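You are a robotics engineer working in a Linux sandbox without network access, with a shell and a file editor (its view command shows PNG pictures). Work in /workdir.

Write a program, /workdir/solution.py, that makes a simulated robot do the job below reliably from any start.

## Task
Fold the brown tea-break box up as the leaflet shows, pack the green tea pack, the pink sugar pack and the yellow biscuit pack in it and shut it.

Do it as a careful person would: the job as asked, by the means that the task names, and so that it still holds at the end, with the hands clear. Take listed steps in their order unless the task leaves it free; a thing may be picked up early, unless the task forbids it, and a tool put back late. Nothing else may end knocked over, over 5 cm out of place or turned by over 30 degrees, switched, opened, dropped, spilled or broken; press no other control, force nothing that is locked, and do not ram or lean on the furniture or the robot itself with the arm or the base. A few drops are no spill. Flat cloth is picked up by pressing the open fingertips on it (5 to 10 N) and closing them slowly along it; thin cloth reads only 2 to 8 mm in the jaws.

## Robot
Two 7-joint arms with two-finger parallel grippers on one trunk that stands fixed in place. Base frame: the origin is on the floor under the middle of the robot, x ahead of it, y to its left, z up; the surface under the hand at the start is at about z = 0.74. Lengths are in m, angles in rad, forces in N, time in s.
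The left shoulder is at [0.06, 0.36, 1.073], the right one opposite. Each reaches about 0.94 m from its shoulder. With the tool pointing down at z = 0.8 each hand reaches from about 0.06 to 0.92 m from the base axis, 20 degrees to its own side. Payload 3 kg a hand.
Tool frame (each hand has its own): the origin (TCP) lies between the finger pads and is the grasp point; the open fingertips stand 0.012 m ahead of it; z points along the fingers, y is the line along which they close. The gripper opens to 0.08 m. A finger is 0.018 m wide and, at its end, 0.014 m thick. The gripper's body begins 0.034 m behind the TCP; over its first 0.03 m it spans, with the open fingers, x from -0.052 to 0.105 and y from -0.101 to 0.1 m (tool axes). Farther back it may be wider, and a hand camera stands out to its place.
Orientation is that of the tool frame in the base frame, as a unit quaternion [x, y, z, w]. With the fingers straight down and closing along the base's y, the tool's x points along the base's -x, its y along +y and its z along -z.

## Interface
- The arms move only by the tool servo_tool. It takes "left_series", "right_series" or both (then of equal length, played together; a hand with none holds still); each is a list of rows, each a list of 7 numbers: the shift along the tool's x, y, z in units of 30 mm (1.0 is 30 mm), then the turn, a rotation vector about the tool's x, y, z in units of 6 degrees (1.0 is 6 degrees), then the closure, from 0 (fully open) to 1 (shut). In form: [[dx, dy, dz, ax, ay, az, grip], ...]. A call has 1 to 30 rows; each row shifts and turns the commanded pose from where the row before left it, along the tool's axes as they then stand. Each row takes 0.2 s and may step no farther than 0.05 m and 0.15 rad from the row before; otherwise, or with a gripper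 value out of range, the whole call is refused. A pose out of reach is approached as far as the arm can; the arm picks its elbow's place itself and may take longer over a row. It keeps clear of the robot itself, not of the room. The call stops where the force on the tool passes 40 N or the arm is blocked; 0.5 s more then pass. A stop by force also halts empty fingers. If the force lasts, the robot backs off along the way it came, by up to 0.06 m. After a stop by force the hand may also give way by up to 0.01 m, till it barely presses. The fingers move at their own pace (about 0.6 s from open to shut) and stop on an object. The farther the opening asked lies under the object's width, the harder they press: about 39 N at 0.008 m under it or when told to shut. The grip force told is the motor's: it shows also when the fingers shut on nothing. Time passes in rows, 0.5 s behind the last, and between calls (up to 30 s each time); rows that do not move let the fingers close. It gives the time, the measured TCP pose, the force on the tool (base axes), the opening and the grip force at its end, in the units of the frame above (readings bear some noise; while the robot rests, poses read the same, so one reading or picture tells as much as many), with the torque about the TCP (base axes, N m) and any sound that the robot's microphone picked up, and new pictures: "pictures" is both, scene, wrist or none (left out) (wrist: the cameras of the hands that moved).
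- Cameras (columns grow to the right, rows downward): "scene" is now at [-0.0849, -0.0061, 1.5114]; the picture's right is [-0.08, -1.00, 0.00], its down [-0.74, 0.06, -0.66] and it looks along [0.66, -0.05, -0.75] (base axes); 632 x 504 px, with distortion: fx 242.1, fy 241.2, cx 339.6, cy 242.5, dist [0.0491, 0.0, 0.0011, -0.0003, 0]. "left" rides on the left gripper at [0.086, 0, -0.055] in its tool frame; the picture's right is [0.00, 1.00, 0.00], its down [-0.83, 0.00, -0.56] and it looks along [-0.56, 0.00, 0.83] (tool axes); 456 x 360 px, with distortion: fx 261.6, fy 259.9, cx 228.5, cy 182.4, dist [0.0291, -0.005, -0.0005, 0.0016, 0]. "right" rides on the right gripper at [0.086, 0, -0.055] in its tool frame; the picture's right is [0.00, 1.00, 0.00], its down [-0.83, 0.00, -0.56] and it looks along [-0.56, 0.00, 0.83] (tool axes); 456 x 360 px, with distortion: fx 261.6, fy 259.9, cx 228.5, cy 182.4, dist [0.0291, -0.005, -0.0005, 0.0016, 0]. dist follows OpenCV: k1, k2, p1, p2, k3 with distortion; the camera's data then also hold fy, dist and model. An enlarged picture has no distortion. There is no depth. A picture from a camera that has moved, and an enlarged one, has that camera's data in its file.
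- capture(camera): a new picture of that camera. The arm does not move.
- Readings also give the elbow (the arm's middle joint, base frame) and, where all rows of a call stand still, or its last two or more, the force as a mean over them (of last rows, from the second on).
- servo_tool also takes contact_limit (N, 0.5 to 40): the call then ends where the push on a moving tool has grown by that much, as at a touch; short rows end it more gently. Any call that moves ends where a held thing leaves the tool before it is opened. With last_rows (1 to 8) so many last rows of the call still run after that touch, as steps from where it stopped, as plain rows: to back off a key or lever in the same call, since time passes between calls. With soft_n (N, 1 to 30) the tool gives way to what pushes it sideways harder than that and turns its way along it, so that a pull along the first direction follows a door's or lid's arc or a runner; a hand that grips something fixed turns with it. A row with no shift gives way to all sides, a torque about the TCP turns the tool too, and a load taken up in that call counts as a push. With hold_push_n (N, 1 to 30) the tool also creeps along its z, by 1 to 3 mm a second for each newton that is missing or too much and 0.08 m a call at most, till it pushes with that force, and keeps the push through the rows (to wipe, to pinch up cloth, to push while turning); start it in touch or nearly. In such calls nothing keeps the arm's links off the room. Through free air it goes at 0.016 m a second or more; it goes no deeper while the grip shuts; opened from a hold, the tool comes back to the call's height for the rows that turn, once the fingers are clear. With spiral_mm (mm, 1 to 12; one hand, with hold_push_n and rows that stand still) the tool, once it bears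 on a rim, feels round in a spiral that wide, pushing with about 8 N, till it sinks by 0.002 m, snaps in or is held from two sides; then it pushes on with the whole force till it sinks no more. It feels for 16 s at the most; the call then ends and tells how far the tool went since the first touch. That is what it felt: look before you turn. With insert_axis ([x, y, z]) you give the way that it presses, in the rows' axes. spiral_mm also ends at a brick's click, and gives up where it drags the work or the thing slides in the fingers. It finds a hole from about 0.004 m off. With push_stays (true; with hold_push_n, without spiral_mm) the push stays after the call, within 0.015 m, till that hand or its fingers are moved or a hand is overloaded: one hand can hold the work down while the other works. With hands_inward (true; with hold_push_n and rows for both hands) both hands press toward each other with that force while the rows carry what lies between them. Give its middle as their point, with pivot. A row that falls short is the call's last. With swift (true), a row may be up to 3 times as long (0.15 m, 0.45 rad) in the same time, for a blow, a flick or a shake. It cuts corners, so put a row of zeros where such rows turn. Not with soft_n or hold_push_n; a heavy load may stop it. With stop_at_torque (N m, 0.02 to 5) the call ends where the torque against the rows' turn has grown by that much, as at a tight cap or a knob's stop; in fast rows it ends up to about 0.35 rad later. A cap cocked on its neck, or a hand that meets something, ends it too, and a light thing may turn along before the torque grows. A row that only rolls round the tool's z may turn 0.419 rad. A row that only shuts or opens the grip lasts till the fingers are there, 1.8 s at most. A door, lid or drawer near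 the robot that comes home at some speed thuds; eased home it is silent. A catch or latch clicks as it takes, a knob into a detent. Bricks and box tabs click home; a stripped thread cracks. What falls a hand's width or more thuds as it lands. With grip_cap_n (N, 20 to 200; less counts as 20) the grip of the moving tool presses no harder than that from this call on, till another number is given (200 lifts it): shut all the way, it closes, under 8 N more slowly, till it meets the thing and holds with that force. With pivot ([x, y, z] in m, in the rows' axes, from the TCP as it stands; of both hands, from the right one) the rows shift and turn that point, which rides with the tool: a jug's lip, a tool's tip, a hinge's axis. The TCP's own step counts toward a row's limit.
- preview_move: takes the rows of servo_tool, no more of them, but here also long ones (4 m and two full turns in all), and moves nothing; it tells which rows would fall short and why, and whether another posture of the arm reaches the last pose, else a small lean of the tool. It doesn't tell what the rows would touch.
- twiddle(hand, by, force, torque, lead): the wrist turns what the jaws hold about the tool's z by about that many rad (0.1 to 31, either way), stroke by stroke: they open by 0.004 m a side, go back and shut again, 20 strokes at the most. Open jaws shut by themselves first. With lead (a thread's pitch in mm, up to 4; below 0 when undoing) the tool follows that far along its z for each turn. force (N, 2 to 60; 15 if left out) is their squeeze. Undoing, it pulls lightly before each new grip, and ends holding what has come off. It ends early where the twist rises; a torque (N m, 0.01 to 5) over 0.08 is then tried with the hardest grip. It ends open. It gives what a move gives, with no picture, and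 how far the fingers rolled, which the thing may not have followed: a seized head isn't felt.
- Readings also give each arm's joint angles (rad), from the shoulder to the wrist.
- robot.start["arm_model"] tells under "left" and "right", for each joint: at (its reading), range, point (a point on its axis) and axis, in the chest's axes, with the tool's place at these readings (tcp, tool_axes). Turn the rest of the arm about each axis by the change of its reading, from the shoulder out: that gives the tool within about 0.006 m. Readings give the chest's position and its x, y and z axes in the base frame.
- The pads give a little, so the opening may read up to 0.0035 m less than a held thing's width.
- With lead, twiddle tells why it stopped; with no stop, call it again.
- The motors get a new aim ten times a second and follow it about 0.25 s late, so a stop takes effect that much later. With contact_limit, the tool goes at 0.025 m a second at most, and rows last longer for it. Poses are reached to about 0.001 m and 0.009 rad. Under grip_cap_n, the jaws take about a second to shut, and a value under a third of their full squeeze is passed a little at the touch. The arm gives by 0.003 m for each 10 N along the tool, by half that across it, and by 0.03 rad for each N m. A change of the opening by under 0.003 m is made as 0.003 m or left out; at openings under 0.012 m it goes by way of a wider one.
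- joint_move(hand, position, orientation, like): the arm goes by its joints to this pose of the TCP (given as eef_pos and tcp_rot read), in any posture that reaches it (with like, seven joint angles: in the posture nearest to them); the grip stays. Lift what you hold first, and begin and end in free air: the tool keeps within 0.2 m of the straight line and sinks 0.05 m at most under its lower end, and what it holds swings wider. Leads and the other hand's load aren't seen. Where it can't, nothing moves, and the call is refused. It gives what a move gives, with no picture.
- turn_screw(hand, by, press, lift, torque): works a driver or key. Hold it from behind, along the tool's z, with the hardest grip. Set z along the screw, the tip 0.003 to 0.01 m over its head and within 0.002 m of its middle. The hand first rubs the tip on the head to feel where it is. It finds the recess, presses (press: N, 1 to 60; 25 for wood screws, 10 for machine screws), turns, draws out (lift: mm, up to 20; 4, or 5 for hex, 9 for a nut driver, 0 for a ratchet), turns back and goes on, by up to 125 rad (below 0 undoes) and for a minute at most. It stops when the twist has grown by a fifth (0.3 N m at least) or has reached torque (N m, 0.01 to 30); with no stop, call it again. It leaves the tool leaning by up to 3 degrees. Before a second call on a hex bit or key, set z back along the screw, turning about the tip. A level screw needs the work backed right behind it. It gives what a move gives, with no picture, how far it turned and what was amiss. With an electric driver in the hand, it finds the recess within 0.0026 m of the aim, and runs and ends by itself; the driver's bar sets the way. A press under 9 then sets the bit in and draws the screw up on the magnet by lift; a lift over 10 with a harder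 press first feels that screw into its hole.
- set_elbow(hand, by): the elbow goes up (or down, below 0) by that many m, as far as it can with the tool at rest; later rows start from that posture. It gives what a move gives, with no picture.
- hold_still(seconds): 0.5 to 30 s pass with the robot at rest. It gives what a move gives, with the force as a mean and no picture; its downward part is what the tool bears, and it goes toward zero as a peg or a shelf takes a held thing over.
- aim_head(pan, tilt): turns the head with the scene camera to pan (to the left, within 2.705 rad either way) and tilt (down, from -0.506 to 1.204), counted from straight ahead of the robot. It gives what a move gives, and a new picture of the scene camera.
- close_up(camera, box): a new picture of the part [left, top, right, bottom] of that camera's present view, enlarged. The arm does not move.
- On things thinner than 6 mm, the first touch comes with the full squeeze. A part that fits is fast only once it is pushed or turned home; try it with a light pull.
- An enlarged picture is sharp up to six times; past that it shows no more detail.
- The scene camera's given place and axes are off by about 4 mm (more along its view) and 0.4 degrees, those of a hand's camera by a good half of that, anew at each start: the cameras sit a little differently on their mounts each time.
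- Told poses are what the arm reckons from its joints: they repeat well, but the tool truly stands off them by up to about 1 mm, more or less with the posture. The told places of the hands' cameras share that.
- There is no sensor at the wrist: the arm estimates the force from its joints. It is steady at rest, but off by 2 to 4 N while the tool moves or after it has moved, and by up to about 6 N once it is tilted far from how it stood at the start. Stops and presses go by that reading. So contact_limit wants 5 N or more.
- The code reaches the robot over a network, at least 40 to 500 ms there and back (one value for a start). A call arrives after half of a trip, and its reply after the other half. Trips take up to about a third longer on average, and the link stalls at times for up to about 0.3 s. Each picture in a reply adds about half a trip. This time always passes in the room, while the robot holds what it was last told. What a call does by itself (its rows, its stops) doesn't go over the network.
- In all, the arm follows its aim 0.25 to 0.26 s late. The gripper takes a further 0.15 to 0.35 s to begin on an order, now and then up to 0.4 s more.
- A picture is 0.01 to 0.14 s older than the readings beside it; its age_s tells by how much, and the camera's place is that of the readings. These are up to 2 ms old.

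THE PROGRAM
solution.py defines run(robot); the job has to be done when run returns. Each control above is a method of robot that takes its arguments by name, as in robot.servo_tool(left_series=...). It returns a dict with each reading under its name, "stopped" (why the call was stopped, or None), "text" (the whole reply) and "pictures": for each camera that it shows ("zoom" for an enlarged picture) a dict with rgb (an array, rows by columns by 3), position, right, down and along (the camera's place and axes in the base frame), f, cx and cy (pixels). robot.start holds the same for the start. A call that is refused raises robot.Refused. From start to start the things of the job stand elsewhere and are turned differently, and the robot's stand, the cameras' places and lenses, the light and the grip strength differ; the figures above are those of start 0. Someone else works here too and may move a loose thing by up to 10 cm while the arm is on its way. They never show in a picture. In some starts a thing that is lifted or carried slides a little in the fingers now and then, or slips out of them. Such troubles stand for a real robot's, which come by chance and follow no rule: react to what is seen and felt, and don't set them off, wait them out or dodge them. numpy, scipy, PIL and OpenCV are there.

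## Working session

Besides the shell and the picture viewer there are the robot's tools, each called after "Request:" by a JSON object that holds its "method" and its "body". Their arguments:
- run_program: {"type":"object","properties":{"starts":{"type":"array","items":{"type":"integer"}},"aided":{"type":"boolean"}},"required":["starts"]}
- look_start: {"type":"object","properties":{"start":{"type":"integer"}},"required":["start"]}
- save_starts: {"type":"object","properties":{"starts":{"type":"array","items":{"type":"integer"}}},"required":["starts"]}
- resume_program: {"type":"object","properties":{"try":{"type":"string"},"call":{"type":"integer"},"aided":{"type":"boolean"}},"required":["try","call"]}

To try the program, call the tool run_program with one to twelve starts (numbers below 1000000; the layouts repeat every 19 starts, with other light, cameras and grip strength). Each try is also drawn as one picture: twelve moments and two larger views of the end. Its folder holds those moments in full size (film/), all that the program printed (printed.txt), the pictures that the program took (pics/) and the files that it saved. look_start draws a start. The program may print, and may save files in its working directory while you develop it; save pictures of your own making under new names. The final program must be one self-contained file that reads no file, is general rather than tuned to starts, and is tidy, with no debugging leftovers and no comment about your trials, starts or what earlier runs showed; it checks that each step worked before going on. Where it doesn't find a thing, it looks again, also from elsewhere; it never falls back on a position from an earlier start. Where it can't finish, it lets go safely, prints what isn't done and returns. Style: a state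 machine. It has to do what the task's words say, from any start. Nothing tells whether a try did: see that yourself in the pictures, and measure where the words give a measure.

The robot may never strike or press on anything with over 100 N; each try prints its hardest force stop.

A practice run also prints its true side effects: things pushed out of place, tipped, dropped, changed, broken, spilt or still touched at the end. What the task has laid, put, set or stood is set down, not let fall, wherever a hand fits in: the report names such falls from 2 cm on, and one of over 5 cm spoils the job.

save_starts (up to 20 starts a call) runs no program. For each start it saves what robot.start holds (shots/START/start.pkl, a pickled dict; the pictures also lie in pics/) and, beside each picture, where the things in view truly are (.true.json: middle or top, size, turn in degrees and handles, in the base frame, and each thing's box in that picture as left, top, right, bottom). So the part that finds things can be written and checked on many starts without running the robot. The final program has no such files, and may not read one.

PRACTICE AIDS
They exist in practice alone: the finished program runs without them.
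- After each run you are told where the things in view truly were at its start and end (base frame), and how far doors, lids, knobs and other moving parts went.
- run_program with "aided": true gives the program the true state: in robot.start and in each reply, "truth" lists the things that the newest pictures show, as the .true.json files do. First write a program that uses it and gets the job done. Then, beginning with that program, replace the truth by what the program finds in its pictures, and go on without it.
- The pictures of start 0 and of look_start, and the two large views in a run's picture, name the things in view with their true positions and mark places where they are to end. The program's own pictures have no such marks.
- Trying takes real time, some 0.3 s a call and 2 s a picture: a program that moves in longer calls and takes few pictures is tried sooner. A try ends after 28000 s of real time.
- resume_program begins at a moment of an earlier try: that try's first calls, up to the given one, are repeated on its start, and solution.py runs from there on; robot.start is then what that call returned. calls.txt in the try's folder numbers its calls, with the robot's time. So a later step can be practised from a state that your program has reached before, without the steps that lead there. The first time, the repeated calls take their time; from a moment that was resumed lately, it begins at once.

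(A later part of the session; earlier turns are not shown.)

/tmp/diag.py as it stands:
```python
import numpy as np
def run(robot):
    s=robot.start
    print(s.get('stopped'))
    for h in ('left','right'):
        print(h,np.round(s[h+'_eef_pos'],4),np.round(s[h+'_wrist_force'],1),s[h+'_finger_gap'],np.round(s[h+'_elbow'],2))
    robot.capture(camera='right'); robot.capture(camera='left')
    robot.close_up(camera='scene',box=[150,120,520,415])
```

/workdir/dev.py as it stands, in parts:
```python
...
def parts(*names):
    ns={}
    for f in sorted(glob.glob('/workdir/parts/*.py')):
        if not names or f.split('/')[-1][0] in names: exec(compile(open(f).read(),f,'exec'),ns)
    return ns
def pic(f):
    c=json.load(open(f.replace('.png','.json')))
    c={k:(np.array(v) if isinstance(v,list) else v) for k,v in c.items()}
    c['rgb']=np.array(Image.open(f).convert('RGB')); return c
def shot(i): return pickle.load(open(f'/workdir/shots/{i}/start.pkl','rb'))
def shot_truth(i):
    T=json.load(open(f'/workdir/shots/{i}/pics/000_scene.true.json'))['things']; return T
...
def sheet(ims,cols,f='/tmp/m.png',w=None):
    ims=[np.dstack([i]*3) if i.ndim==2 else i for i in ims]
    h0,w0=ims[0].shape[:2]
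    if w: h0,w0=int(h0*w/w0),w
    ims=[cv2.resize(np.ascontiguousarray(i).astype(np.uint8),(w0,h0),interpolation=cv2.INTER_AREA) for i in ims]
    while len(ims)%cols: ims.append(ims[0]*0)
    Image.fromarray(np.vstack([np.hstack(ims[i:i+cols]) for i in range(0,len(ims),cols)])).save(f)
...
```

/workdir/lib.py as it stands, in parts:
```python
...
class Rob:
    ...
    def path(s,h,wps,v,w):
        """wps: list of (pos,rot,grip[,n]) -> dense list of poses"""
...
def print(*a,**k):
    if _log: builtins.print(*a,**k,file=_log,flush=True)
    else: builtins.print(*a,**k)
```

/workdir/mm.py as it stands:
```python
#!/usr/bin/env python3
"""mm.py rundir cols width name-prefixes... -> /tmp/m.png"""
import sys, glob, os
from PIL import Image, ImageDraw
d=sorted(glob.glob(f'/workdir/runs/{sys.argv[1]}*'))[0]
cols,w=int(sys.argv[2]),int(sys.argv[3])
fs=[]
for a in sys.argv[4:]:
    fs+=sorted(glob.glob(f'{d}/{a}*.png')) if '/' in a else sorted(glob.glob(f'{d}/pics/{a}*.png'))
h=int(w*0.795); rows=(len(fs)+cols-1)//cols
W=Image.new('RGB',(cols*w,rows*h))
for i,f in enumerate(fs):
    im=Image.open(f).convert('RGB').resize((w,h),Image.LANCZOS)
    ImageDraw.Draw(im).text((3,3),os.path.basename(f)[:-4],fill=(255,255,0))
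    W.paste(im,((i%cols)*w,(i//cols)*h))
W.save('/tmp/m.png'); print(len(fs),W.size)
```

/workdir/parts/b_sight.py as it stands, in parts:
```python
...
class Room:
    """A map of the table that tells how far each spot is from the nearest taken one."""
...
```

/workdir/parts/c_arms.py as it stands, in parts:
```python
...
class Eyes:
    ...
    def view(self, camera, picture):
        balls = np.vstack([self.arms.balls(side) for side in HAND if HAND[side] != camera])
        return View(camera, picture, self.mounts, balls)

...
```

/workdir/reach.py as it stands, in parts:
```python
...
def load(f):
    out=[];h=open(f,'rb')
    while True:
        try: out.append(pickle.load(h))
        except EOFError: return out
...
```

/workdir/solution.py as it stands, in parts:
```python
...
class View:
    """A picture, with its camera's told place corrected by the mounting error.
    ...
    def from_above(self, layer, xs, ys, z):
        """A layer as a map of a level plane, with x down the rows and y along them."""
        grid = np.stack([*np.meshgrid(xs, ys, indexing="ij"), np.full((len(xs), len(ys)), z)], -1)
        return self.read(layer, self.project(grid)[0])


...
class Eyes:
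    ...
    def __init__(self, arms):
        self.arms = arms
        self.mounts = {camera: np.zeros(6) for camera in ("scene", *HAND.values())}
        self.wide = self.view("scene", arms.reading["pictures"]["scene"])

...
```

View /tmp/m.png

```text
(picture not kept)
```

```bash
cd /workdir && cat parts/b_sight.py | sed -n '/^class Room/,$p'; grep -n "def \|^class " parts/b_sight.py parts/a_base.py
```

```text
class Room:
    """A map of the table that tells how far each spot is from the nearest taken one."""
    CELL = 2.0
    XS, YS = np.arange(150, 1000, CELL), np.arange(-700, 700, CELL)

    def __init__(self, outlines=(), taken=None):
        self.taken = np.zeros((len(self.XS), len(self.YS)), np.uint8) if taken is None else np.uint8(taken)
        for points in outlines:
            cv2.fillConvexPoly(self.taken, cv2.convexHull(self.cells(points)[:, ::-1].copy()), 1)
        self.distance = cv2.distanceTransform(1 - self.taken, cv2.DIST_L2, 3).clip(0, 1000) * self.CELL

    def cells(self, points):
        cells = (points[:, :2] - (self.XS[0], self.YS[0])) / self.CELL + 0.5
        return np.int32(np.clip(cells, 0, vec(*self.taken.shape) - 1))

    def clearance(self, points):
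        return self.distance[tuple(self.cells(points).T)].min()


def surroundings(view, z, known):
    """The table's edges and what stands on it: all sharp detail apart from the known outlines."""
    eye = view.eye()
    covered = Room([eye + (points - eye) * (z - eye[2]) / (points - eye)[:, 2:] for points in known])
    light = view.from_above(view.light, Room.XS, Room.YS, z)
    detail = np.abs(cv2.GaussianBlur(light, (0, 0), 0.8) - cv2.GaussianBlur(light, (0, 0), 2.5))
    sharp = (detail > max(0.022, 7 * np.nanmedian(detail))) & (covered.distance > 22)
    _, patches, sizes, _ = cv2.connectedComponentsWithStats(cv2.dilate(np.uint8(sharp), np.ones((3, 3))))
    return Room(taken=sharp & (sizes[patches, cv2.CC_STAT_AREA] > 120))
parts/b_sight.py:5:class View:
parts/b_sight.py:11:    def __init__(self, camera, picture, mounts, balls):
parts/b_sight.py:24:    def eye(self):
parts/b_sight.py:27:    def project(self, points):
parts/b_sight.py:41:    def shows(self, pixels, border=3):
parts/b_sight.py:46:    def hides(self, points):
parts/b_sight.py:52:    def read(self, layer, pixels):
parts/b_sight.py:58:    def from_above(self, layer, xs, ys, z):
parts/b_sight.py:64:class Outline:
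parts/b_sight.py:70:    def __init__(self, view, shape):
parts/b_sight.py:95:    def points(self, frames):
parts/b_sight.py:99:    def match(self, reach):
parts/b_sight.py:117:    def explained(self, reach):
parts/b_sight.py:127:    def misses(self, frames):
parts/b_sight.py:136:def fit_box(views, shape, spread, mount_spread=None, reaches=(14, 8, 4, 2.5)):
parts/b_sight.py:148:    def misses(trial):
parts/b_sight.py:173:def search_box(view, shape, shift, swing, pivot=(0, 50, 0)):
parts/b_sight.py:195:def search_folds(views, shape, choices):
parts/b_sight.py:201:def brownest_spot(view, z):
parts/b_sight.py:210:def pack_corners(name, place):
parts/b_sight.py:215:def find_pack(view, name, z, near=(600, 0), radius=620):
parts/b_sight.py:224:    def misses(values, extents):
parts/b_sight.py:244:def pack_in_hand(view, name, tool):
parts/b_sight.py:252:    def misses(values):
parts/b_sight.py:262:def pack_in_box(view, name, box):
parts/b_sight.py:271:class Room:
parts/b_sight.py:276:    def __init__(self, outlines=(), taken=None):
parts/b_sight.py:282:    def cells(self, points):
parts/b_sight.py:286:    def clearance(self, points):
parts/b_sight.py:290:def surroundings(view, z, known):
parts/a_base.py:22:class Trouble(Exception):
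parts/a_base.py:28:def vec(*values):
parts/a_base.py:35:def sin(degrees):
parts/a_base.py:39:def cos(degrees):
parts/a_base.py:43:def heading(x, y):
parts/a_base.py:47:def wrap(degrees, middle=0.0, period=360.0):
parts/a_base.py:51:def unit(v):
parts/a_base.py:55:def turn(axis, degrees):
parts/a_base.py:61:def turn_between(a, b):
parts/a_base.py:66:def tool_axes(fingers, camera):
parts/a_base.py:73:def leaning(toward, degrees):
parts/a_base.py:78:class Pose(namedtuple("Pose", "pos rot gap rows", defaults=(1,))):
parts/a_base.py:81:    def moved(self, shift):
parts/a_base.py:84:    def raised(self, height):
parts/a_base.py:87:    def backed(self, distance):
parts/a_base.py:90:    def opened(self, gap, rows=4):
parts/a_base.py:93:    def lasting(self, rows):
parts/a_base.py:96:    def pushing(self, force):
parts/a_base.py:101:class Place:
parts/a_base.py:104:    def __init__(self, x, y, yaw, z):
parts/a_base.py:107:    def world(self, points):
parts/a_base.py:110:    def local(self, points):
parts/a_base.py:113:    def way(self, x, y, z=0.0):
parts/a_base.py:116:    def pose(self, point, fingers, camera, gap, spot=(0, 0, 12)):
parts/a_base.py:129:def part(side, name):
parts/a_base.py:133:def blank_panels():
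parts/a_base.py:138:    def across(half):
parts/a_base.py:141:    def along(half):
parts/a_base.py:172:def panel_frames(shape):
parts/a_base.py:182:def panel_outlines(shape):
parts/a_base.py:187:def place_of(shape):
parts/a_base.py:191:def rim_points(name, step=4.0):
parts/a_base.py:206:def behind_card(frames, eye, points):
```

```bash
cd /workdir
cp /tmp/diag.py solution.py; sed -n 1,62p parts/b_sight.py; sed -n 201,270p parts/b_sight.py; sed -n 1,128p parts/a_base.py; cat dev.py | head -40
```

```text
# ------------------------------------------------------------------------------------ seeing

class View:
    """A picture, with its camera's told place corrected by the mounting error.

    balls: the middles and radii of spheres that cover the arms.
    """

    def __init__(self, camera, picture, mounts, balls):
        self.camera, self.picture, self.mounts, self.balls = camera, picture, mounts, balls
        self.told_axes = np.column_stack([picture[k] for k in ("right", "down", "along")])
        self.told_eye = vec(*picture["position"]) * 1000
        self.height, self.width = picture["rgb"].shape[:2]
        logs = np.log(cv2.GaussianBlur(picture["rgb"].astype(np.float32), (0, 0), 0.7) + 6)
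        red = logs[..., 0] - logs[..., 2]
        tint = logs[..., 1] - logs[..., 2] - 0.55 * red  # near 0 for card and for white in any light
        self.light, self.brown = logs.mean(axis=2), np.minimum(red, 0.9)
        self.rough = 1.5 * cv2.GaussianBlur(np.hypot(*np.gradient(logs[..., 0])), (0, 0), 1.5)
        self.colours = {"pink": (tint < -0.15) & (red < 0.9), "yellow": (tint > 0.16) & (red > 0.35),
                        "green": (tint > 0.19) & (red < 0.35)}

    def eye(self):
        return self.told_eye + self.told_axes @ self.mounts[self.camera][:3]

    def project(self, points):
        """Pixels and depths of points of the room."""
        tilt = Rotation.from_rotvec(self.mounts[self.camera][3:], degrees=True).as_matrix()
        seen = (points - self.eye()) @ (self.told_axes @ tilt)
        depth = np.maximum(seen[..., 2], 1.0)
        x, y = np.clip(seen[..., 0] / depth, -2, 2), np.clip(seen[..., 1] / depth, -2, 2)
        pic = self.picture
        k1, k2, p1, p2, k3 = pic.get("dist", np.zeros(5))
        r2 = x * x + y * y
        scale = 1 + r2 * (k1 + r2 * (k2 + r2 * k3))
        x, y = (x * scale + 2 * p1 * x * y + p2 * (r2 + 2 * x * x),
                y * scale + 2 * p2 * x * y + p1 * (r2 + 2 * y * y))
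        return np.stack([pic["cx"] + pic["f"] * x, pic["cy"] + pic.get("fy", pic["f"]) * y], -1), depth

    def shows(self, pixels, border=3):
        """Whether pixels lie in the picture and, for a hand's camera, short of the fingers."""
        limit = vec(self.width, self.height * (1 if self.camera == "scene" else 0.69))
        return ((pixels >= border) & (pixels < limit - 1 - border)).all(-1)

    def hides(self, points):
        """Whether an arm is in the line of sight to each of the points."""
        rays, middles = points - self.eye(), self.balls[:, :3] - self.eye()
        shares = np.clip(rays @ middles.T / (rays * rays).sum(axis=1, keepdims=True), 0, 1)
        return (np.linalg.norm(shares[..., None] * rays[:, None] - middles, axis=2) < self.balls[:, 3]).any(axis=1)

    def read(self, layer, pixels):
        """A layer's values at a table of pixels; nan outside the picture."""
        pixels = pixels.astype(np.float32)
        return cv2.remap(layer.astype(np.float32), pixels[..., 0], pixels[..., 1],
                         cv2.INTER_LINEAR, borderValue=np.nan)

    def from_above(self, layer, xs, ys, z):
        """A layer as a map of a level plane, with x down the rows and y along them."""
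        grid = np.stack([*np.meshgrid(xs, ys, indexing="ij"), np.full((len(xs), len(ys)), z)], -1)
        return self.read(layer, self.project(grid)[0])

def brownest_spot(view, z):
    """The middle of the largest brown patch on the table."""
    xs, ys = np.arange(200, 950, 10), np.arange(-450, 451, 10)
    brown = np.nan_to_num(view.from_above(view.brown * ~view.colours["yellow"], xs, ys, z))
    brown = cv2.GaussianBlur(np.clip(brown - np.median(brown), 0, 0.3), (0, 0), 8)
    i, j = np.unravel_index(brown.argmax(), brown.shape)
    return xs[i], ys[j]


def pack_corners(name, place):
    """The eight corners of a pack; its place is under its middle, with X along its length."""
    return place.world(vec(*product((-0.5, 0.5), (-0.5, 0.5), (0, 1))) * PACKS[name])


def find_pack(view, name, z, near=(600, 0), radius=620):
    """The place of a pack that lies flat at height z and is wholly in view, or None."""
    step, top, eye = 1.5, z + PACKS[name][2], view.eye()
    xs, ys = (np.arange(middle - radius, middle + radius, step) for middle in near[:2])
    mask = np.uint8(view.from_above(view.colours[name], xs, ys, top) > 0.5)
    mask = cv2.morphologyEx(cv2.morphologyEx(mask, cv2.MORPH_CLOSE, np.ones((5, 5))),
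                            cv2.MORPH_OPEN, np.ones((2, 2)))
    ways = vec(*((cos(a), sin(a)) for a in range(0, 360, 12))).T

    def misses(values, extents):
        x, y, yaw, margin = values  # the coloured patch ends about 1.3 mm short of the pack's edges
        rays = pack_corners(name, Place(x, y, yaw, z)) - eye
        corners = eye + rays * (top - eye[2]) / rays[:, 2:]
        return np.append((corners[:, :2] @ ways).max(axis=0) + margin - 1.3 - extents, margin)

    fits = []
    for contour in cv2.findContours(mask, cv2.RETR_EXTERNAL, cv2.CHAIN_APPROX_SIMPLE)[0]:
        points = contour[:, 0, ::-1] * step + (xs[0], ys[0])
        if 0.6 < cv2.contourArea(cv2.convexHull(contour)) * step ** 2 / PACKS[name][:2].prod() < 2.2:
            fits += [least_squares(misses, (*points.mean(axis=0), yaw, 0), args=((points @ ways).max(axis=0),))
                     for yaw in (0, 60, 120)]
    best = min(fits, key=lambda fit: fit.cost, default=None)
    if best is None:
        return None
    place = Place(*best.x[:3], z)
    tolerance = 1.5 + 0.7 * np.linalg.norm(place.origin - eye) / view.picture["f"]
    return place if max(np.sqrt(np.mean(best.fun ** 2)), abs(best.x[3]) / 1.5) < tolerance else None


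def pack_in_hand(view, name, tool):
    """Where a gripped pack's middle is along the tool's x and z, and how it is pitched."""
    patches = cv2.morphologyEx(np.uint8(view.colours[name]), cv2.MORPH_OPEN, np.ones((3, 3)))
    contours = cv2.findContours(patches, cv2.RETR_EXTERNAL, cv2.CHAIN_APPROX_NONE)[0]
    pixels = max(contours, key=cv2.contourArea, default=np.zeros((1, 1, 2)))[:, 0]
    ways = vec(*((sin(a), -cos(a)) for a in (*range(-96, 97, 8), -100, 100))).T
    edges = vec(*product(np.linspace(-0.1, 0.5, 60), (-0.5, 0.5), (-0.5, 0.5))) * PACKS[name]

    def misses(values):
        x, z, pitch = values
        model = view.project(tool.pos + (edges @ turn(EY, pitch).T + (x, 0, z)) @ tool.rot.T)[0]
        sideways = pixels[:, 0].min() + pixels[:, 0].max() - model[:, 0].min() - model[:, 0].max()
        model = model[model[:, 1] <= max(view.height, model[:, 1].min())] + (sideways / 2, 0)
        return (model @ ways).max(axis=0) - (pixels @ ways).max(axis=0)

    return least_squares(misses, (-8, 10, 1)).x


def pack_in_box(view, name, box):
    """Whether a pack lies in the box."""
    xs, ys = (np.arange(middle - 130, middle + 130.0) for middle in box.origin[:2])
    mask = np.uint8(view.from_above(view.colours[name], xs, ys, box.origin[2] + CARD + PACKS[name][2]) > 0.5)
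    rows, columns = np.nonzero(cv2.morphologyEx(mask, cv2.MORPH_OPEN, np.ones((4, 4))))
    x, y, _ = box.local(np.column_stack([xs[rows], ys[columns], 0 * rows])).T
    return np.sum((abs(x) < 100) & (abs(y - 20) < 80)) > 400


"""Fold a roll-end mailer box, pack three packs in it and shut it.

Lengths are in mm and angles in degrees; they are converted where the robot is called.
The box's own frame has its origin under the middle of the base, X to the right, Y toward the
lid and Z up.  A "side" is -1 for left and +1 for right, both for the box and for the hands.
"""
from collections import Counter, namedtuple
from contextlib import suppress
from enum import Enum
from functools import partial
from itertools import product

import cv2
import numpy as np
from scipy.optimize import least_squares
from scipy.spatial.transform import Rotation

HAND = {-1: "left", 1: "right"}
TABLE_HEIGHT = 740.0


class Trouble(Exception):
    """A step did not work."""


# ------------------------------------------------------------------------------------ geometry

def vec(*values):
    return np.array(values, float)


EX, EY, EZ = np.eye(3)


def sin(degrees):
    return np.sin(np.radians(degrees))


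def cos(degrees):
    return np.cos(np.radians(degrees))


def heading(x, y):
    return np.degrees(np.arctan2(y, x))


def wrap(degrees, middle=0.0, period=360.0):
    return (degrees - middle + period / 2) % period + middle - period / 2


def unit(v):
    return np.asarray(v, float) / np.linalg.norm(v)


def turn(axis, degrees):
    x, y, z = axis
    k = np.array([[0, -z, y], [z, 0, -x], [-y, x, 0]])
    return np.eye(3) + sin(degrees) * k + (1 - cos(degrees)) * k @ k


def turn_between(a, b):
    """The rotation vector (rad), in the axes of a, that leads from a to b."""
    return Rotation.from_matrix(a.T @ b).as_rotvec()


def tool_axes(fingers, camera):
    """The tool's axes with the fingers along one direction and the camera toward another."""
    z = unit(fingers)
    x = unit(camera - z * (camera @ z))
    return np.column_stack([x, np.cross(z, x), z])


def leaning(toward, degrees):
    """The fingers' direction when the wrist leans toward a level direction."""
    return -toward * sin(degrees) - EZ * cos(degrees)


class Pose(namedtuple("Pose", "pos rot gap rows", defaults=(1,))):
    """A waypoint: the TCP, the tool's axes, the jaws' opening and the least number of rows."""

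    def moved(self, shift):
        return self._replace(pos=self.pos + shift)

    def raised(self, height):
        return self.moved(EZ * height)

    def backed(self, distance):
        return self.moved(-self.rot[:, 2] * distance)

    def opened(self, gap, rows=4):
        return self._replace(gap=gap, rows=rows)

    def lasting(self, rows):
        return self._replace(rows=rows)

    def pushing(self, force):
        """The waypoint sunk into the work so that the arm's give presses with this force."""
        return self.moved(self.rot @ (vec(0.16, 0.16, 0.3) * (self.rot.T @ force)))


class Place:
    """A frame that lies on the table."""

    def __init__(self, x, y, yaw, z):
        self.origin, self.yaw, self.axes = vec(x, y, z), yaw, turn(EZ, yaw)

    def world(self, points):
        return np.asarray(points, float) @ self.axes.T + self.origin

    def local(self, points):
        return (np.asarray(points, float) - self.origin) @ self.axes

    def way(self, x, y, z=0.0):
        return self.axes @ vec(x, y, z)

    def pose(self, point, fingers, camera, gap, spot=(0, 0, 12)):
        """The waypoint that puts a spot of the tool (by default between its tips) at a point."""
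        rot = self.axes @ tool_axes(fingers, camera)
        return Pose(self.world(point) - rot @ vec(*spot), rot, gap)


# ------------------------------------------------------------------------------------ the things

CARD = 3.0
Panel = namedtuple("Panel", "parent hinge axis outline")
PACKS = {"pink": vec(105, 45, 17), "yellow": vec(90, 50, 18), "green": vec(100, 56, 18)}


"""helpers for offline work"""
import sys, json, glob, pickle, numpy as np, cv2
from PIL import Image
np.set_printoptions(precision=1, suppress=True, linewidth=200)
def parts(*names):
    ns={}
    for f in sorted(glob.glob('/workdir/parts/*.py')):
        if not names or f.split('/')[-1][0] in names: exec(compile(open(f).read(),f,'exec'),ns)
    return ns
def pic(f):
    c=json.load(open(f.replace('.png','.json')))
    c={k:(np.array(v) if isinstance(v,list) else v) for k,v in c.items()}
    c['rgb']=np.array(Image.open(f).convert('RGB')); return c
def shot(i): return pickle.load(open(f'/workdir/shots/{i}/start.pkl','rb'))
def shot_truth(i):
    T=json.load(open(f'/workdir/shots/{i}/pics/000_scene.true.json'))['things']; return T
def true_pose(T):
    b=[t for t in T if t['name'].endswith('tea-break box')]
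    if not b: return None
    b=b[0]; yaw=b['yaw']
    return b['centre'][0]*1000,b['centre'][1]*1000,yaw
def sheet(ims,cols,f='/tmp/m.png',w=None):
    ims=[np.dstack([i]*3) if i.ndim==2 else i for i in ims]
    h0,w0=ims[0].shape[:2]
    if w: h0,w0=int(h0*w/w0),w
    ims=[cv2.resize(np.ascontiguousarray(i).astype(np.uint8),(w0,h0),interpolation=cv2.INTER_AREA) for i in ims]
    while len(ims)%cols: ims.append(ims[0]*0)
    Image.fromarray(np.vstack([np.hstack(ims[i:i+cols]) for i in range(0,len(ims),cols)])).save(f)
def overlay(ns,view,shape,reach=2.5,k=2):
    o=ns['Outline'](view,shape); o.match(reach)
    im=cv2.resize(view.picture['rgb'],None,fx=k,fy=k,interpolation=cv2.INTER_CUBIC)
    im=np.clip(im*1.25,0,255).astype(np.uint8)
    for p,s,off,g in zip(o.pixels,o.seen,o.offset,o.grain):
        cv2.circle(im,tuple(np.int32((p*k+(k-1)/2)*8)),8,(0,255,0) if s and abs(off*g)<1.6 else (255,0,0),-1,shift=3)
    return im
PIV={'lid wing':(92,177),'inner wall':(173.1,0),'outer wall':(103.3,0),'wall top':(166.3,0),'back ear':(100,90.5),'front ear':(100,-90.5)}
def fine_pose(T):
    """x,y,yaw of the flat blank from all hinge pivots"""
    x,y,yaw=true_pose(T); A=[(0,0)];Bp=[(x,y)]
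    for t in T:
```

Request:
{"method": "resume_program", "body": {"try": "103_start141", "call": 298}}

```text
start 141: the program ran to its end; ended at 505 s after 3 calls; force stops 1, the hardest at 40 N; side effects: none; picture: runs/104_start141/film.png
truly, at the start (base frame, m): brown tea-break box middle [0.397, -0.17, 0.741], turned -88.0 degrees; green tea pack middle [0.555, 0.179, 0.749], turned -20.0 degrees; brown tea-break box inside top [0.401, -0.17, 0.743], turned -88.0 degrees; pink sugar pack middle [0.61, -0.404, 0.748], turned -106.0 degrees; yellow biscuit pack middle [0.432, -0.49, 0.749], turned -113.0 degrees; brown tea-break box right inner wall middle [0.404, -0.374, 0.741], turned to 0.0 degrees (shut 90.0, open 0.0); brown tea-break box left lid wing middle [0.572, -0.048, 0.741], turned to 0.0 degrees (shut 90.0, open 0.0); brown tea-break box right wall top middle [0.403, -0.34, 0.741], turned to 0.0 degrees (shut 90.0, open 0.0); brown tea-break box left back ear middle [0.481, -0.04, 0.741], turned to 0.0 degrees (shut 90.0, open 0.0); brown tea-break box right outer wall middle [0.402, -0.305, 0.741], turned to -0.0 degrees (shut 90.0, open 0.0); brown tea-break box right back ear middle [0.491, -0.292, 0.741], turned to 0.0 degrees (shut 90.0, open 0.0); brown tea-break box left inner wall middle [0.389, 0.034, 0.741], turned to 0.0 degrees (shut 90.0, open 0.0); brown tea-break box left wall top middle [0.39, 0.0, 0.741], turned to 0.0 degrees (shut 90.0, open 0.0); brown tea-break box left outer wall middle [0.391, -0.035, 0.741], turned to -0.0 degrees (shut 90.0, open 0.0); brown tea-break box lid middle [0.576, -0.163, 0.741], turned to -0.0 degrees (shut 90.0, open 0.0); brown tea-break box right front ear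 middle [0.312, -0.299, 0.741], turned to -0.0 degrees (shut 90.0, open 0.0)
truly, at the end (base frame, m): brown tea-break box middle [0.532, 0.001, 0.741], turned -90.0 degrees; green tea pack middle [0.677, 0.197, 0.749], turned -30.0 degrees; brown tea-break box inside top [0.536, 0.001, 0.743], turned -90.0 degrees; pink sugar pack middle [0.536, 0.049, 0.751], turned -180.0 degrees; yellow biscuit pack middle [0.493, -0.553, 0.749], turned -117.0 degrees; thumb nut middle [0.525, 0.42, 0.747], turned -90.0 degrees; cup sign middle [0.616, 0.415, 0.795], turned -90.0 degrees; thumb nut middle [0.525, 0.5, 0.747], turned -90.0 degrees; strainer middle [0.615, 0.515, 0.752], turned -90.0 degrees; drain funnel middle [0.715, 0.415, 0.778], turned -90.0 degrees; brown tea-break box left lid wing middle [0.591, 0.116, 0.863], turned to 1.2 degrees (shut 90.0, open 0.0); drain bottle middle [0.715, 0.515, 0.8], turned -90.0 degrees; brown tea-break box left wall top middle [0.531, 0.101, 0.805], turned to 81.8 degrees (shut 90.0, open 0.0); brown tea-break box left outer wall middle [0.531, 0.104, 0.773], turned to 89.6 degrees (shut 90.0, open 0.0); brown tea-break box left inner wall middle [0.531, 0.097, 0.774], turned to 97.5 degrees (shut 90.0, open 0.0); brown tea-break box tuck flap middle [0.592, 0.001, 0.947], turned to 0.1 degrees (shut 90.0, open 0.0)
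truly, parts that move: brown tea-break box right inner wall turns from 90 (shut) to 0 (open) degrees: 0 at the start, -0.1 to 111.5 on the way, 96.7 at the end; brown tea-break box left lid wing turns from 90 (shut) to 0 (open) degrees: 0 at the start, 0 to 8.3 on the way, 1.2 at the end; brown tea-break box right wall top turns from 90 (shut) to 0 (open) degrees: 0 at the start, -0.2 to 98.1 on the way, 82.6 at the end; brown tea-break box left back ear turns from 90 (shut) to 0 (open) degrees: 0 at the start, -74.9 to 146.8 on the way, 89.5 at the end; brown tea-break box right outer wall turns from 90 (shut) to 0 (open) degrees: -0 at the start, -1.7 to 90.4 on the way, 89.6 at the end; brown tea-break box right back ear turns from 90 (shut) to 0 (open) degrees: 0 at the start, -74.9 to 145.5 on the way, 89.5 at the end; brown tea-break box left inner wall turns from 90 (shut) to 0 (open) degrees: 0 at the start, -0.2 to 109.7 on the way, 97.5 at the end; brown tea-break box left wall top turns from 90 (shut) to 0 (open) degrees: 0 at the start, -0.7 to 99 on the way, 81.8 at the end
stopped in row 9 (right hand): the force on the tool passed its limit at 40 N (the readings are from after the stop); the commanded pose is now the measured one
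left [0.4503 0.3998 0.9794] [-0.1 -1.3  0.1] 0.0797 [0.04 0.32 1.4 ]
right [ 0.4887 -0.55    0.9912] [-2.7  3.5 -0.3] 0.08 [ 0.1  -0.39  1.4 ]
```

```bash
cd /workdir && cp versions/v2.py solution.py && ls runs/104_start141/pics | tail; ./mm.py 104_start141 3 480 film/11 "*_right" "*_zoom" | tail -1; cat > /tmp/walls.py <<'E'
import sys; sys.path.insert(0,'/workdir')
from dev import *
ns=parts('a','b'); globals().update(ns)
ims=[]
for i in range(19):
    s=shot(i); mounts={'scene':np.zeros(6)}
    v=View('scene',s['pictures']['scene'],mounts,np.zeros((1,4)))
    xs,ys=np.arange(150,1100,3.),np.arange(-800,700,3.)
    im=np.dstack([np.nan_to_num(v.from_above(s['pictures']['scene']['rgb'][...,c],xs,ys,740)) for c in range(3)]).astype(np.uint8)
    im=np.ascontiguousarray(np.clip(im*1.4,0,255).astype(np.uint8)[::-1,::-1])
    for y in (-700,-600,-500,0,400): 
        c=int((700-y)/3); cv2.line(im,(c,0),(c,12),(255,0,0),1); cv2.line(im,(c,300),(c,316),(255,0,0),1)
    T=shot_truth(i)
    cv2.putText(im,str(i),(5,30),0,0.8,(255,255,0),2)
    print(i,[(t['name'][0],np.round(np.array(t['centre'][:2])*1000).tolist(),t['yaw']) for t in T if t['name'].endswith(' pack')])
    ims.append(im)
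sheet(ims,4,'/tmp/w.png',420)
E
python3 /tmp/walls.py
```

```text
342_right.json
342_right.png
343_left.json
343_left.png
344_zoom.json
344_zoom.png
3 (1440, 381)
0 [('g', [779.0, 271.0], 152.0), ('p', [674.0, -353.0], 28.0), ('y', [517.0, -256.0], -128.0)]
1 [('g', [764.0, 262.0], 165.0), ('p', [527.0, -311.0], -104.0), ('y', [620.0, -225.0], 92.0)]
2 [('g', [789.0, 237.0], 81.0), ('p', [643.0, -342.0], 58.0), ('y', [472.0, -311.0], 63.0)]
3 [('g', [444.0, 196.0], -1.0), ('p', [538.0, -447.0], 158.0), ('y', [374.0, -449.0], 27.0)]
4 [('g', [605.0, 240.0], 82.0), ('p', [526.0, -414.0], 31.0), ('y', [403.0, -355.0], -42.0)]
5 [('g', [688.0, 282.0], 126.0), ('p', [599.0, -285.0], 155.0), ('y', [361.0, -294.0], -59.0)]
6 [('g', [710.0, 245.0], -83.0), ('p', [711.0, -276.0], 158.0), ('y', [508.0, -400.0], 91.0)]
7 [('g', [505.0, 258.0], 9.0), ('p', [535.0, -331.0], -88.0), ('y', [377.0, -510.0], -22.0)]
8 [('g', [555.0, 179.0], -20.0), ('p', [610.0, -404.0], -106.0), ('y', [432.0, -490.0], -113.0)]
9 [('g', [514.0, 337.0], 45.0), ('p', [681.0, -283.0], 160.0), ('y', [434.0, -363.0], 32.0)]
10 [('g', [782.0, 238.0], -105.0), ('p', [757.0, -319.0], -133.0), ('y', [626.0, -339.0], -69.0)]
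11 [('g', [558.0, 268.0], -17.0), ('p', [596.0, -395.0], -33.0), ('y', [424.0, -356.0], -88.0)]
12 [('g', [666.0, 224.0], 97.0), ('p', [526.0, -462.0], 160.0), ('y', [399.0, -417.0], 112.0)]
13 [('g', [575.0, 346.0], 166.0), ('p', [736.0, -255.0], -8.0), ('y', [498.0, -413.0], -154.0)]
14 [('g', [668.0, 279.0], 6.0), ('p', [383.0, -297.0], -133.0), ('y', [415.0, -468.0], 91.0)]
15 [('g', [719.0, 225.0], -133.0), ('p', [602.0, -294.0], 31.0), ('y', [426.0, -328.0], -164.0)]
16 [('g', [652.0, 211.0], -67.0), ('p', [743.0, -332.0], -61.0), ('y', [517.0, -418.0], 47.0)]
17 [('g', [502.0, 293.0], -153.0), ('p', [486.0, -276.0], -145.0), ('y', [618.0, -251.0], -9.0)]
18 [('g', [753.0, 263.0], -86.0), ('p', [767.0, -322.0], 16.0), ('y', [540.0, -338.0], 170.0)]
```

View /tmp/w.png

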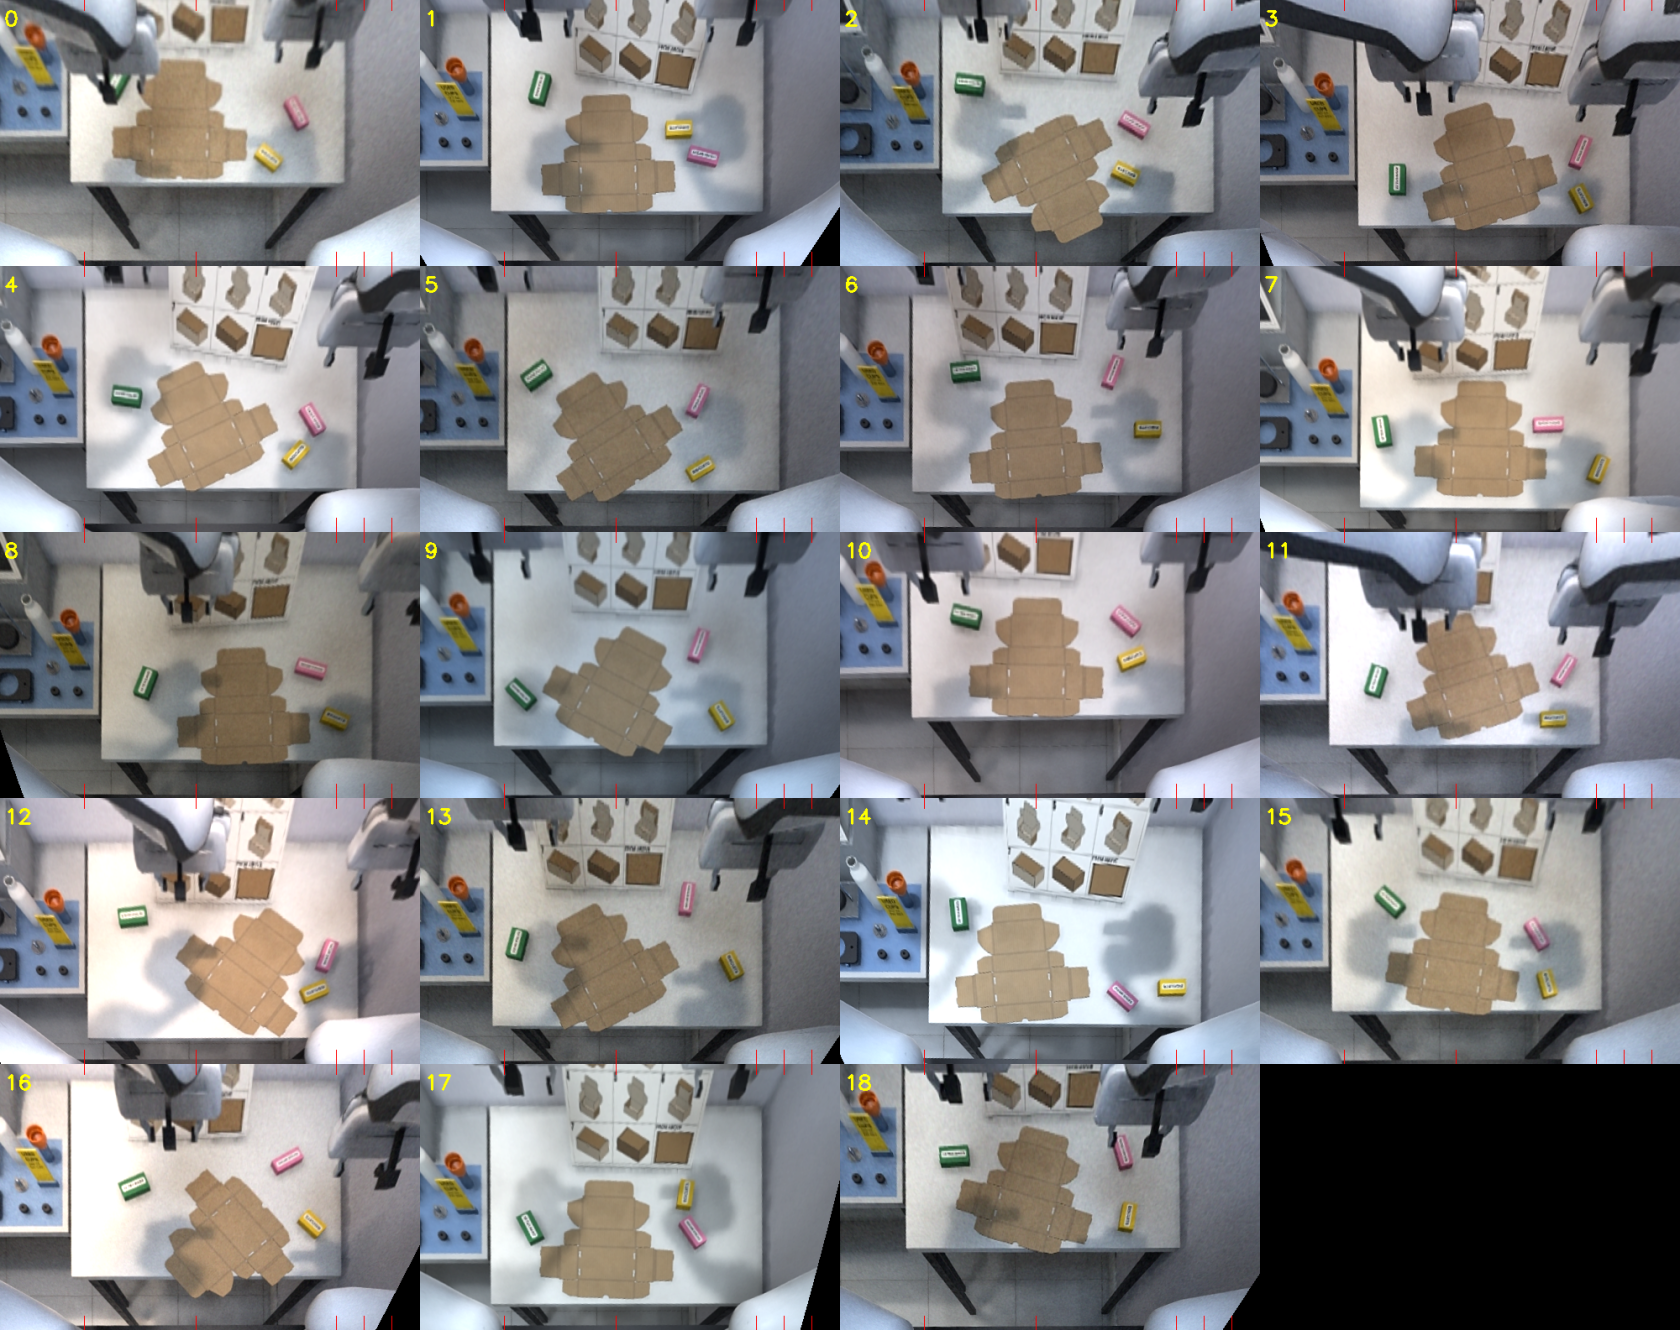

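```bash
cd /workdir && ls -d runs/09[4-9]* runs/10* | tr '\n' ' ' | head -c 2500; echo; ls runs/100*/ | head -40; grep -n "box\|BOX\|half\|palm" model.py | head -20; python3 - <<'E'
import pickle
s=pickle.load(open('/workdir/shots/0/start.pkl','rb'))
for h in ('left','right'): print(h,[j['range'] for j in s['arm_model'][h]['joints']] if 'joints' in s['arm_model'][h] else s['arm_model'][h].keys())
import json
T=json.load(open('/workdir/shots/6/pics/000_scene.true.json'))
print(T.keys()); print([ (t['name'],t['centre'],t.get('size')) for t in T['things'] if 'tea-break' not in t['name']])
E
```

```text
runs/094_start39 runs/094_start40 runs/094_start41 runs/094_start42 runs/094_start43 runs/094_start48 runs/094_start49 runs/094_start50 runs/094_start51 runs/094_start52 runs/094_start54 runs/094_start55 runs/095_start42 runs/096_start42 runs/097_start42 runs/098_start114 runs/098_start115 runs/098_start116 runs/098_start117 runs/098_start118 runs/098_start119 runs/098_start120 runs/098_start121 runs/098_start122 runs/098_start123 runs/098_start124 runs/098_start125 runs/099_start126 runs/099_start127 runs/099_start128 runs/099_start129 runs/099_start130 runs/099_start131 runs/099_start132 runs/099_start133 runs/099_start134 runs/099_start135 runs/099_start136 runs/099_start137 runs/100_start129 runs/101_start129 runs/102_start126 runs/102_start129 runs/102_start130 runs/102_start135 runs/102_start136 runs/102_start137 runs/103_start138 runs/103_start139 runs/103_start140 runs/103_start141 runs/103_start142 runs/103_start143 runs/103_start144 runs/103_start145 runs/103_start146 runs/103_start147 runs/103_start148 runs/103_start150 runs/104_start141 
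calls.txt
film
film.png
pics
printed.txt
solution.py
19:        q=q.copy(); mid=s.lim.mean(1); half=(s.lim[:,1]-s.lim[:,0])/2
25:            u=(q-mid)/half; g=-null*(u**7*4+0.3*(q-s.q0)/half)
47:def _box(x0,x1,y0,y1,z0,z1,st=5):
52:    b=_box(-1,1,-101,101,-34,-104,6); b=np.vstack([b,_box(-1,1,-101,101,-34,-36,6)*[0.5,1,1]])
54:    c=_box(-12,12,-13,13,-14,14); c=c@rot([0,1,0],-34).T+[93,0,-62]
55:    st=np.vstack([_box(-5,5,-5,5,-5,5,10)+V(25,0,-85)+(V(85,0,-62)-V(25,0,-85))*t for t in np.linspace(0,1,10)])
56:    return {'body':b,'cw':_box(-52,-30,-25,25,-48,-85),'cam':np.vstack([c,st])}
59:    t=_box(-9,9,0,14,-7,12,3); f=_box(-10.5,10.5,0,1,-7,-34,3)
63:# ---- box panels: name -> (parent, hinge point, axis, polygon)
left dict_keys(['at', 'range', 'point', 'axis', 'slides', 'tcp', 'tool_axes'])
right dict_keys(['at', 'range', 'point', 'axis', 'slides', 'tcp', 'tool_axes'])
dict_keys(['time_s', 'things'])
[('green tea pack', [0.71, 0.245, 0.749], [0.1, 0.056, 0.018]), ('pink sugar pack', [0.711, -0.276, 0.748], [0.105, 0.045, 0.017]), ('yellow biscuit pack', [0.508, -0.4, 0.749], [0.09, 0.05, 0.018]), ('box leaflet', [0.866, 0.053, 0.873], [0.42, 0.193, 0.265])]
```

```bash
cd /workdir && sed -n 46,62p model.py; python3 - <<'E'
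import pickle,json
s=pickle.load(open('/workdir/shots/0/start.pkl','rb'))
print(s['arm_model']['right']['range'], s['arm_model']['left']['range'])
for i in range(19):
    T=json.load(open(f'/workdir/shots/{i}/pics/000_scene.true.json'))
    print(i,[ (t['centre'],t.get('size'),t.get('yaw')) for t in T['things'] if 'leaflet' in t['name']])
E
cat > /tmp/sur.py <<'E'
import sys,glob,os; sys.path.insert(0,'/workdir')
from dev import *
ns=parts('a','b'); globals().update(ns)
def table_sides(view,z):
    xs=np.arange(420,720,4.)
    light=cv2.GaussianBlur(view.from_above(view.light,xs,Room.YS,z),(0,0),1)
    step=np.nanmedian(np.gradient(light,axis=1),axis=0)
    return step
runs=sorted(glob.glob('/workdir/runs/098_*')+glob.glob('/workdir/runs/099_*')+glob.glob('/workdir/runs/103_*'),key=lambda d:(int(d.split('start')[1])%19,d))
ims=[];prof=[]
for d in runs:
    n=int(d.split('start')[1])
    z=sorted(glob.glob(d+'/pics/*_zoom.png'))
    v=View('scene',pic(z[2]),{'scene':np.zeros(6)},np.zeros((1,4)))
    st=np.nan_to_num(table_sides(v,740))
    R=Room.YS<-440; L=Room.YS>290
    i=np.argsort(-st*R)[:1]; j=np.argsort(st*L)[:1]
    print(n,n%19,os.path.basename(z[2]),Room.YS[i],st[i].round(3)*1000,Room.YS[j],st[j].round(3)*1000,Room.YS[j]-Room.YS[i],'noise',(np.abs(st[(Room.YS>Room.YS[i]+14)&(Room.YS<-300)]).max()*1000).round(0))
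    prof.append(st)
    if len(ims)<12 and n%3==0: ims.append(np.clip(v.picture['rgb']*1.3,0,255))
sheet(ims,4,'/tmp/w.png',420)
pickle.dump(prof,open('/tmp/prof.pkl','wb'))
E
python3 /tmp/sur.py 2>&1 | grep -v Warn
```

```text
SIDE={h:np.sign(a.A[5][1])*(1 if h=='right' else -1) for h,a in ARMS.items()}
def _box(x0,x1,y0,y1,z0,z1,st=5):
    ax=[np.linspace(a,b,max(2,int(abs(b-a)/st)+1)) for a,b in ((x0,x1),(y0,y1),(z0,z1))]
    G=np.stack(np.meshgrid(*ax,indexing='ij'),-1); m=np.ones(G.shape[:3],bool); m[1:-1,1:-1,1:-1]=False
    return G[m]
def _body():
    b=_box(-1,1,-101,101,-34,-104,6); b=np.vstack([b,_box(-1,1,-101,101,-34,-36,6)*[0.5,1,1]])
    b[:,0]*=np.interp(-b[:,2],[34,104],[19,26])
    c=_box(-12,12,-13,13,-14,14); c=c@rot([0,1,0],-34).T+[93,0,-62]
    st=np.vstack([_box(-5,5,-5,5,-5,5,10)+V(25,0,-85)+(V(85,0,-62)-V(25,0,-85))*t for t in np.linspace(0,1,10)])
    return {'body':b,'cw':_box(-52,-30,-25,25,-48,-85),'cam':np.vstack([c,st])}
BODY=_body()
def hand_parts(gap):
    t=_box(-9,9,0,14,-7,12,3); f=_box(-10.5,10.5,0,1,-7,-34,3)
    f[:,1]=np.where(f[:,1]>0.5,np.interp(-f[:,2],[7,28],[14,26]),np.interp(-f[:,2],[7,28],[8,18]))
    def two(a): a=a+[0,gap/2,0]; return np.vstack([a,a*[1,-1,1]])
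    return dict(BODY,tip=two(t),flare=two(f))
[[-2.86234, 2.86234], [-1.72788, 1.72788], [-2.86234, 2.86234], [0.10472, 3.03687], [-2.86234, 2.86234], [-0.57596, 3.12414], [-3.64774, 2.07694]] [[-2.86234, 2.86234], [-1.72788, 1.72788], [-2.86234, 2.86234], [0.10472, 3.03687], [-2.86234, 2.86234], [-0.57596, 3.12414], [-3.64774, 2.07694]]
0 []
1 []
2 []
3 []
4 []
5 []
6 [([0.866, 0.053, 0.873], [0.42, 0.193, 0.265], -93.0)]
7 []
8 []
9 []
10 []
11 []
12 []
13 []
14 []
15 []
16 []
17 [([0.817, -0.066, 0.873], [0.42, 0.193, 0.265], -91.0)]
18 []
  step=np.nanmedian(np.gradient(light,axis=1),axis=0)
114 0 018_zoom.png [-532.] [120.] [434.] [-327.] [966.] noise 11.0
133 0 018_zoom.png [-536.] [142.] [432.] [-376.] [968.] noise 13.0
115 1 018_zoom.png [-528.] [155.] [440.] [-386.] [968.] noise 14.0
134 1 018_zoom.png [-524.] [150.] [442.] [-342.] [966.] noise 15.0
116 2 018_zoom.png [-620.] [145.] [346.] [-388.] [966.] noise 10.0
135 2 018_zoom.png [-618.] [119.] [344.] [-355.] [962.] noise 9.0
117 3 018_zoom.png [-630.] [140.] [348.] [-387.] [978.] noise 9.0
136 3 018_zoom.png [-618.] [145.] [348.] [-426.] [966.] noise 10.0
118 4 018_zoom.png [-594.] [127.] [386.] [-372.] [980.] noise 8.0
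137 4 018_zoom.png [-582.] [147.] [380.] [-387.] [962.] noise 9.0
119 5 018_zoom.png [-590.] [124.] [394.] [-374.] [984.] noise 8.0
138 5 018_zoom.png [-578.] [144.] [400.] [-327.] [978.] noise 10.0
120 6 018_zoom.png [-532.] [148.] [440.] [-357.] [972.] noise 13.0
139 6 018_zoom.png [-532.] [156.] [444.] [-377.] [976.] noise 14.0
121 7 018_zoom.png [-632.] [134.] [330.] [-375.] [962.] noise 10.0
140 7 018_zoom.png [-632.] [145.] [334.] [-371.] [966.] noise 9.0
122 8 018_zoom.png [-628.] [142.] [336.] [-388.] [964.] noise 10.0
141 8 018_zoom.png [-630.] [140.] [332.] [-394.] [962.] noise 10.0
123 9 018_zoom.png [-516.] [151.] [442.] [-324.] [958.] noise 14.0
142 9 018_zoom.png [-530.] [148.] [446.] [-364.] [976.] noise 14.0
124 10 018_zoom.png [-532.] [149.] [438.] [-380.] [970.] noise 13.0
143 10 018_zoom.png [-526.] [137.] [440.] [-346.] [966.] noise 11.0
125 11 018_zoom.png [-536.] [150.] [430.] [-368.] [966.] noise 12.0
144 11 018_zoom.png [-530.] [146.] [436.] [-366.] [966.] noise 14.0
126 12 018_zoom.png [-590.] [133.] [376.] [-349.] [966.] noise 10.0
145 12 018_zoom.png [-566.] [139.] [400.] [-349.] [966.] noise 10.0
127 13 018_zoom.png [-538.] [141.] [440.] [-363.] [978.] noise 10.0
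146 13 018_zoom.png [-538.] [149.] [442.] [-381.] [980.] noise 12.0
128 14 018_zoom.png [-588.] [134.] [392.] [-385.] [980.] noise 9.0
147 14 018_zoom.png [-582.] [137.] [378.] [-367.] [960.] noise 10.0
129 15 018_zoom.png [-536.] [139.] [442.] [-343.] [978.] noise 14.0
148 15 018_zoom.png [-538.] [142.] [436.] [-373.] [974.] noise 12.0
130 16 018_zoom.png [-522.] [139.] [444.] [-384.] [966.] noise 12.0
131 17 018_zoom.png [-536.] [157.] [438.] [-342.] [974.] noise 14.0
150 17 018_zoom.png [-526.] [154.] [440.] [-355.] [966.] noise 15.0
132 18 018_zoom.png [-524.] [158.] [442.] [-367.] [966.] noise 16.0
```

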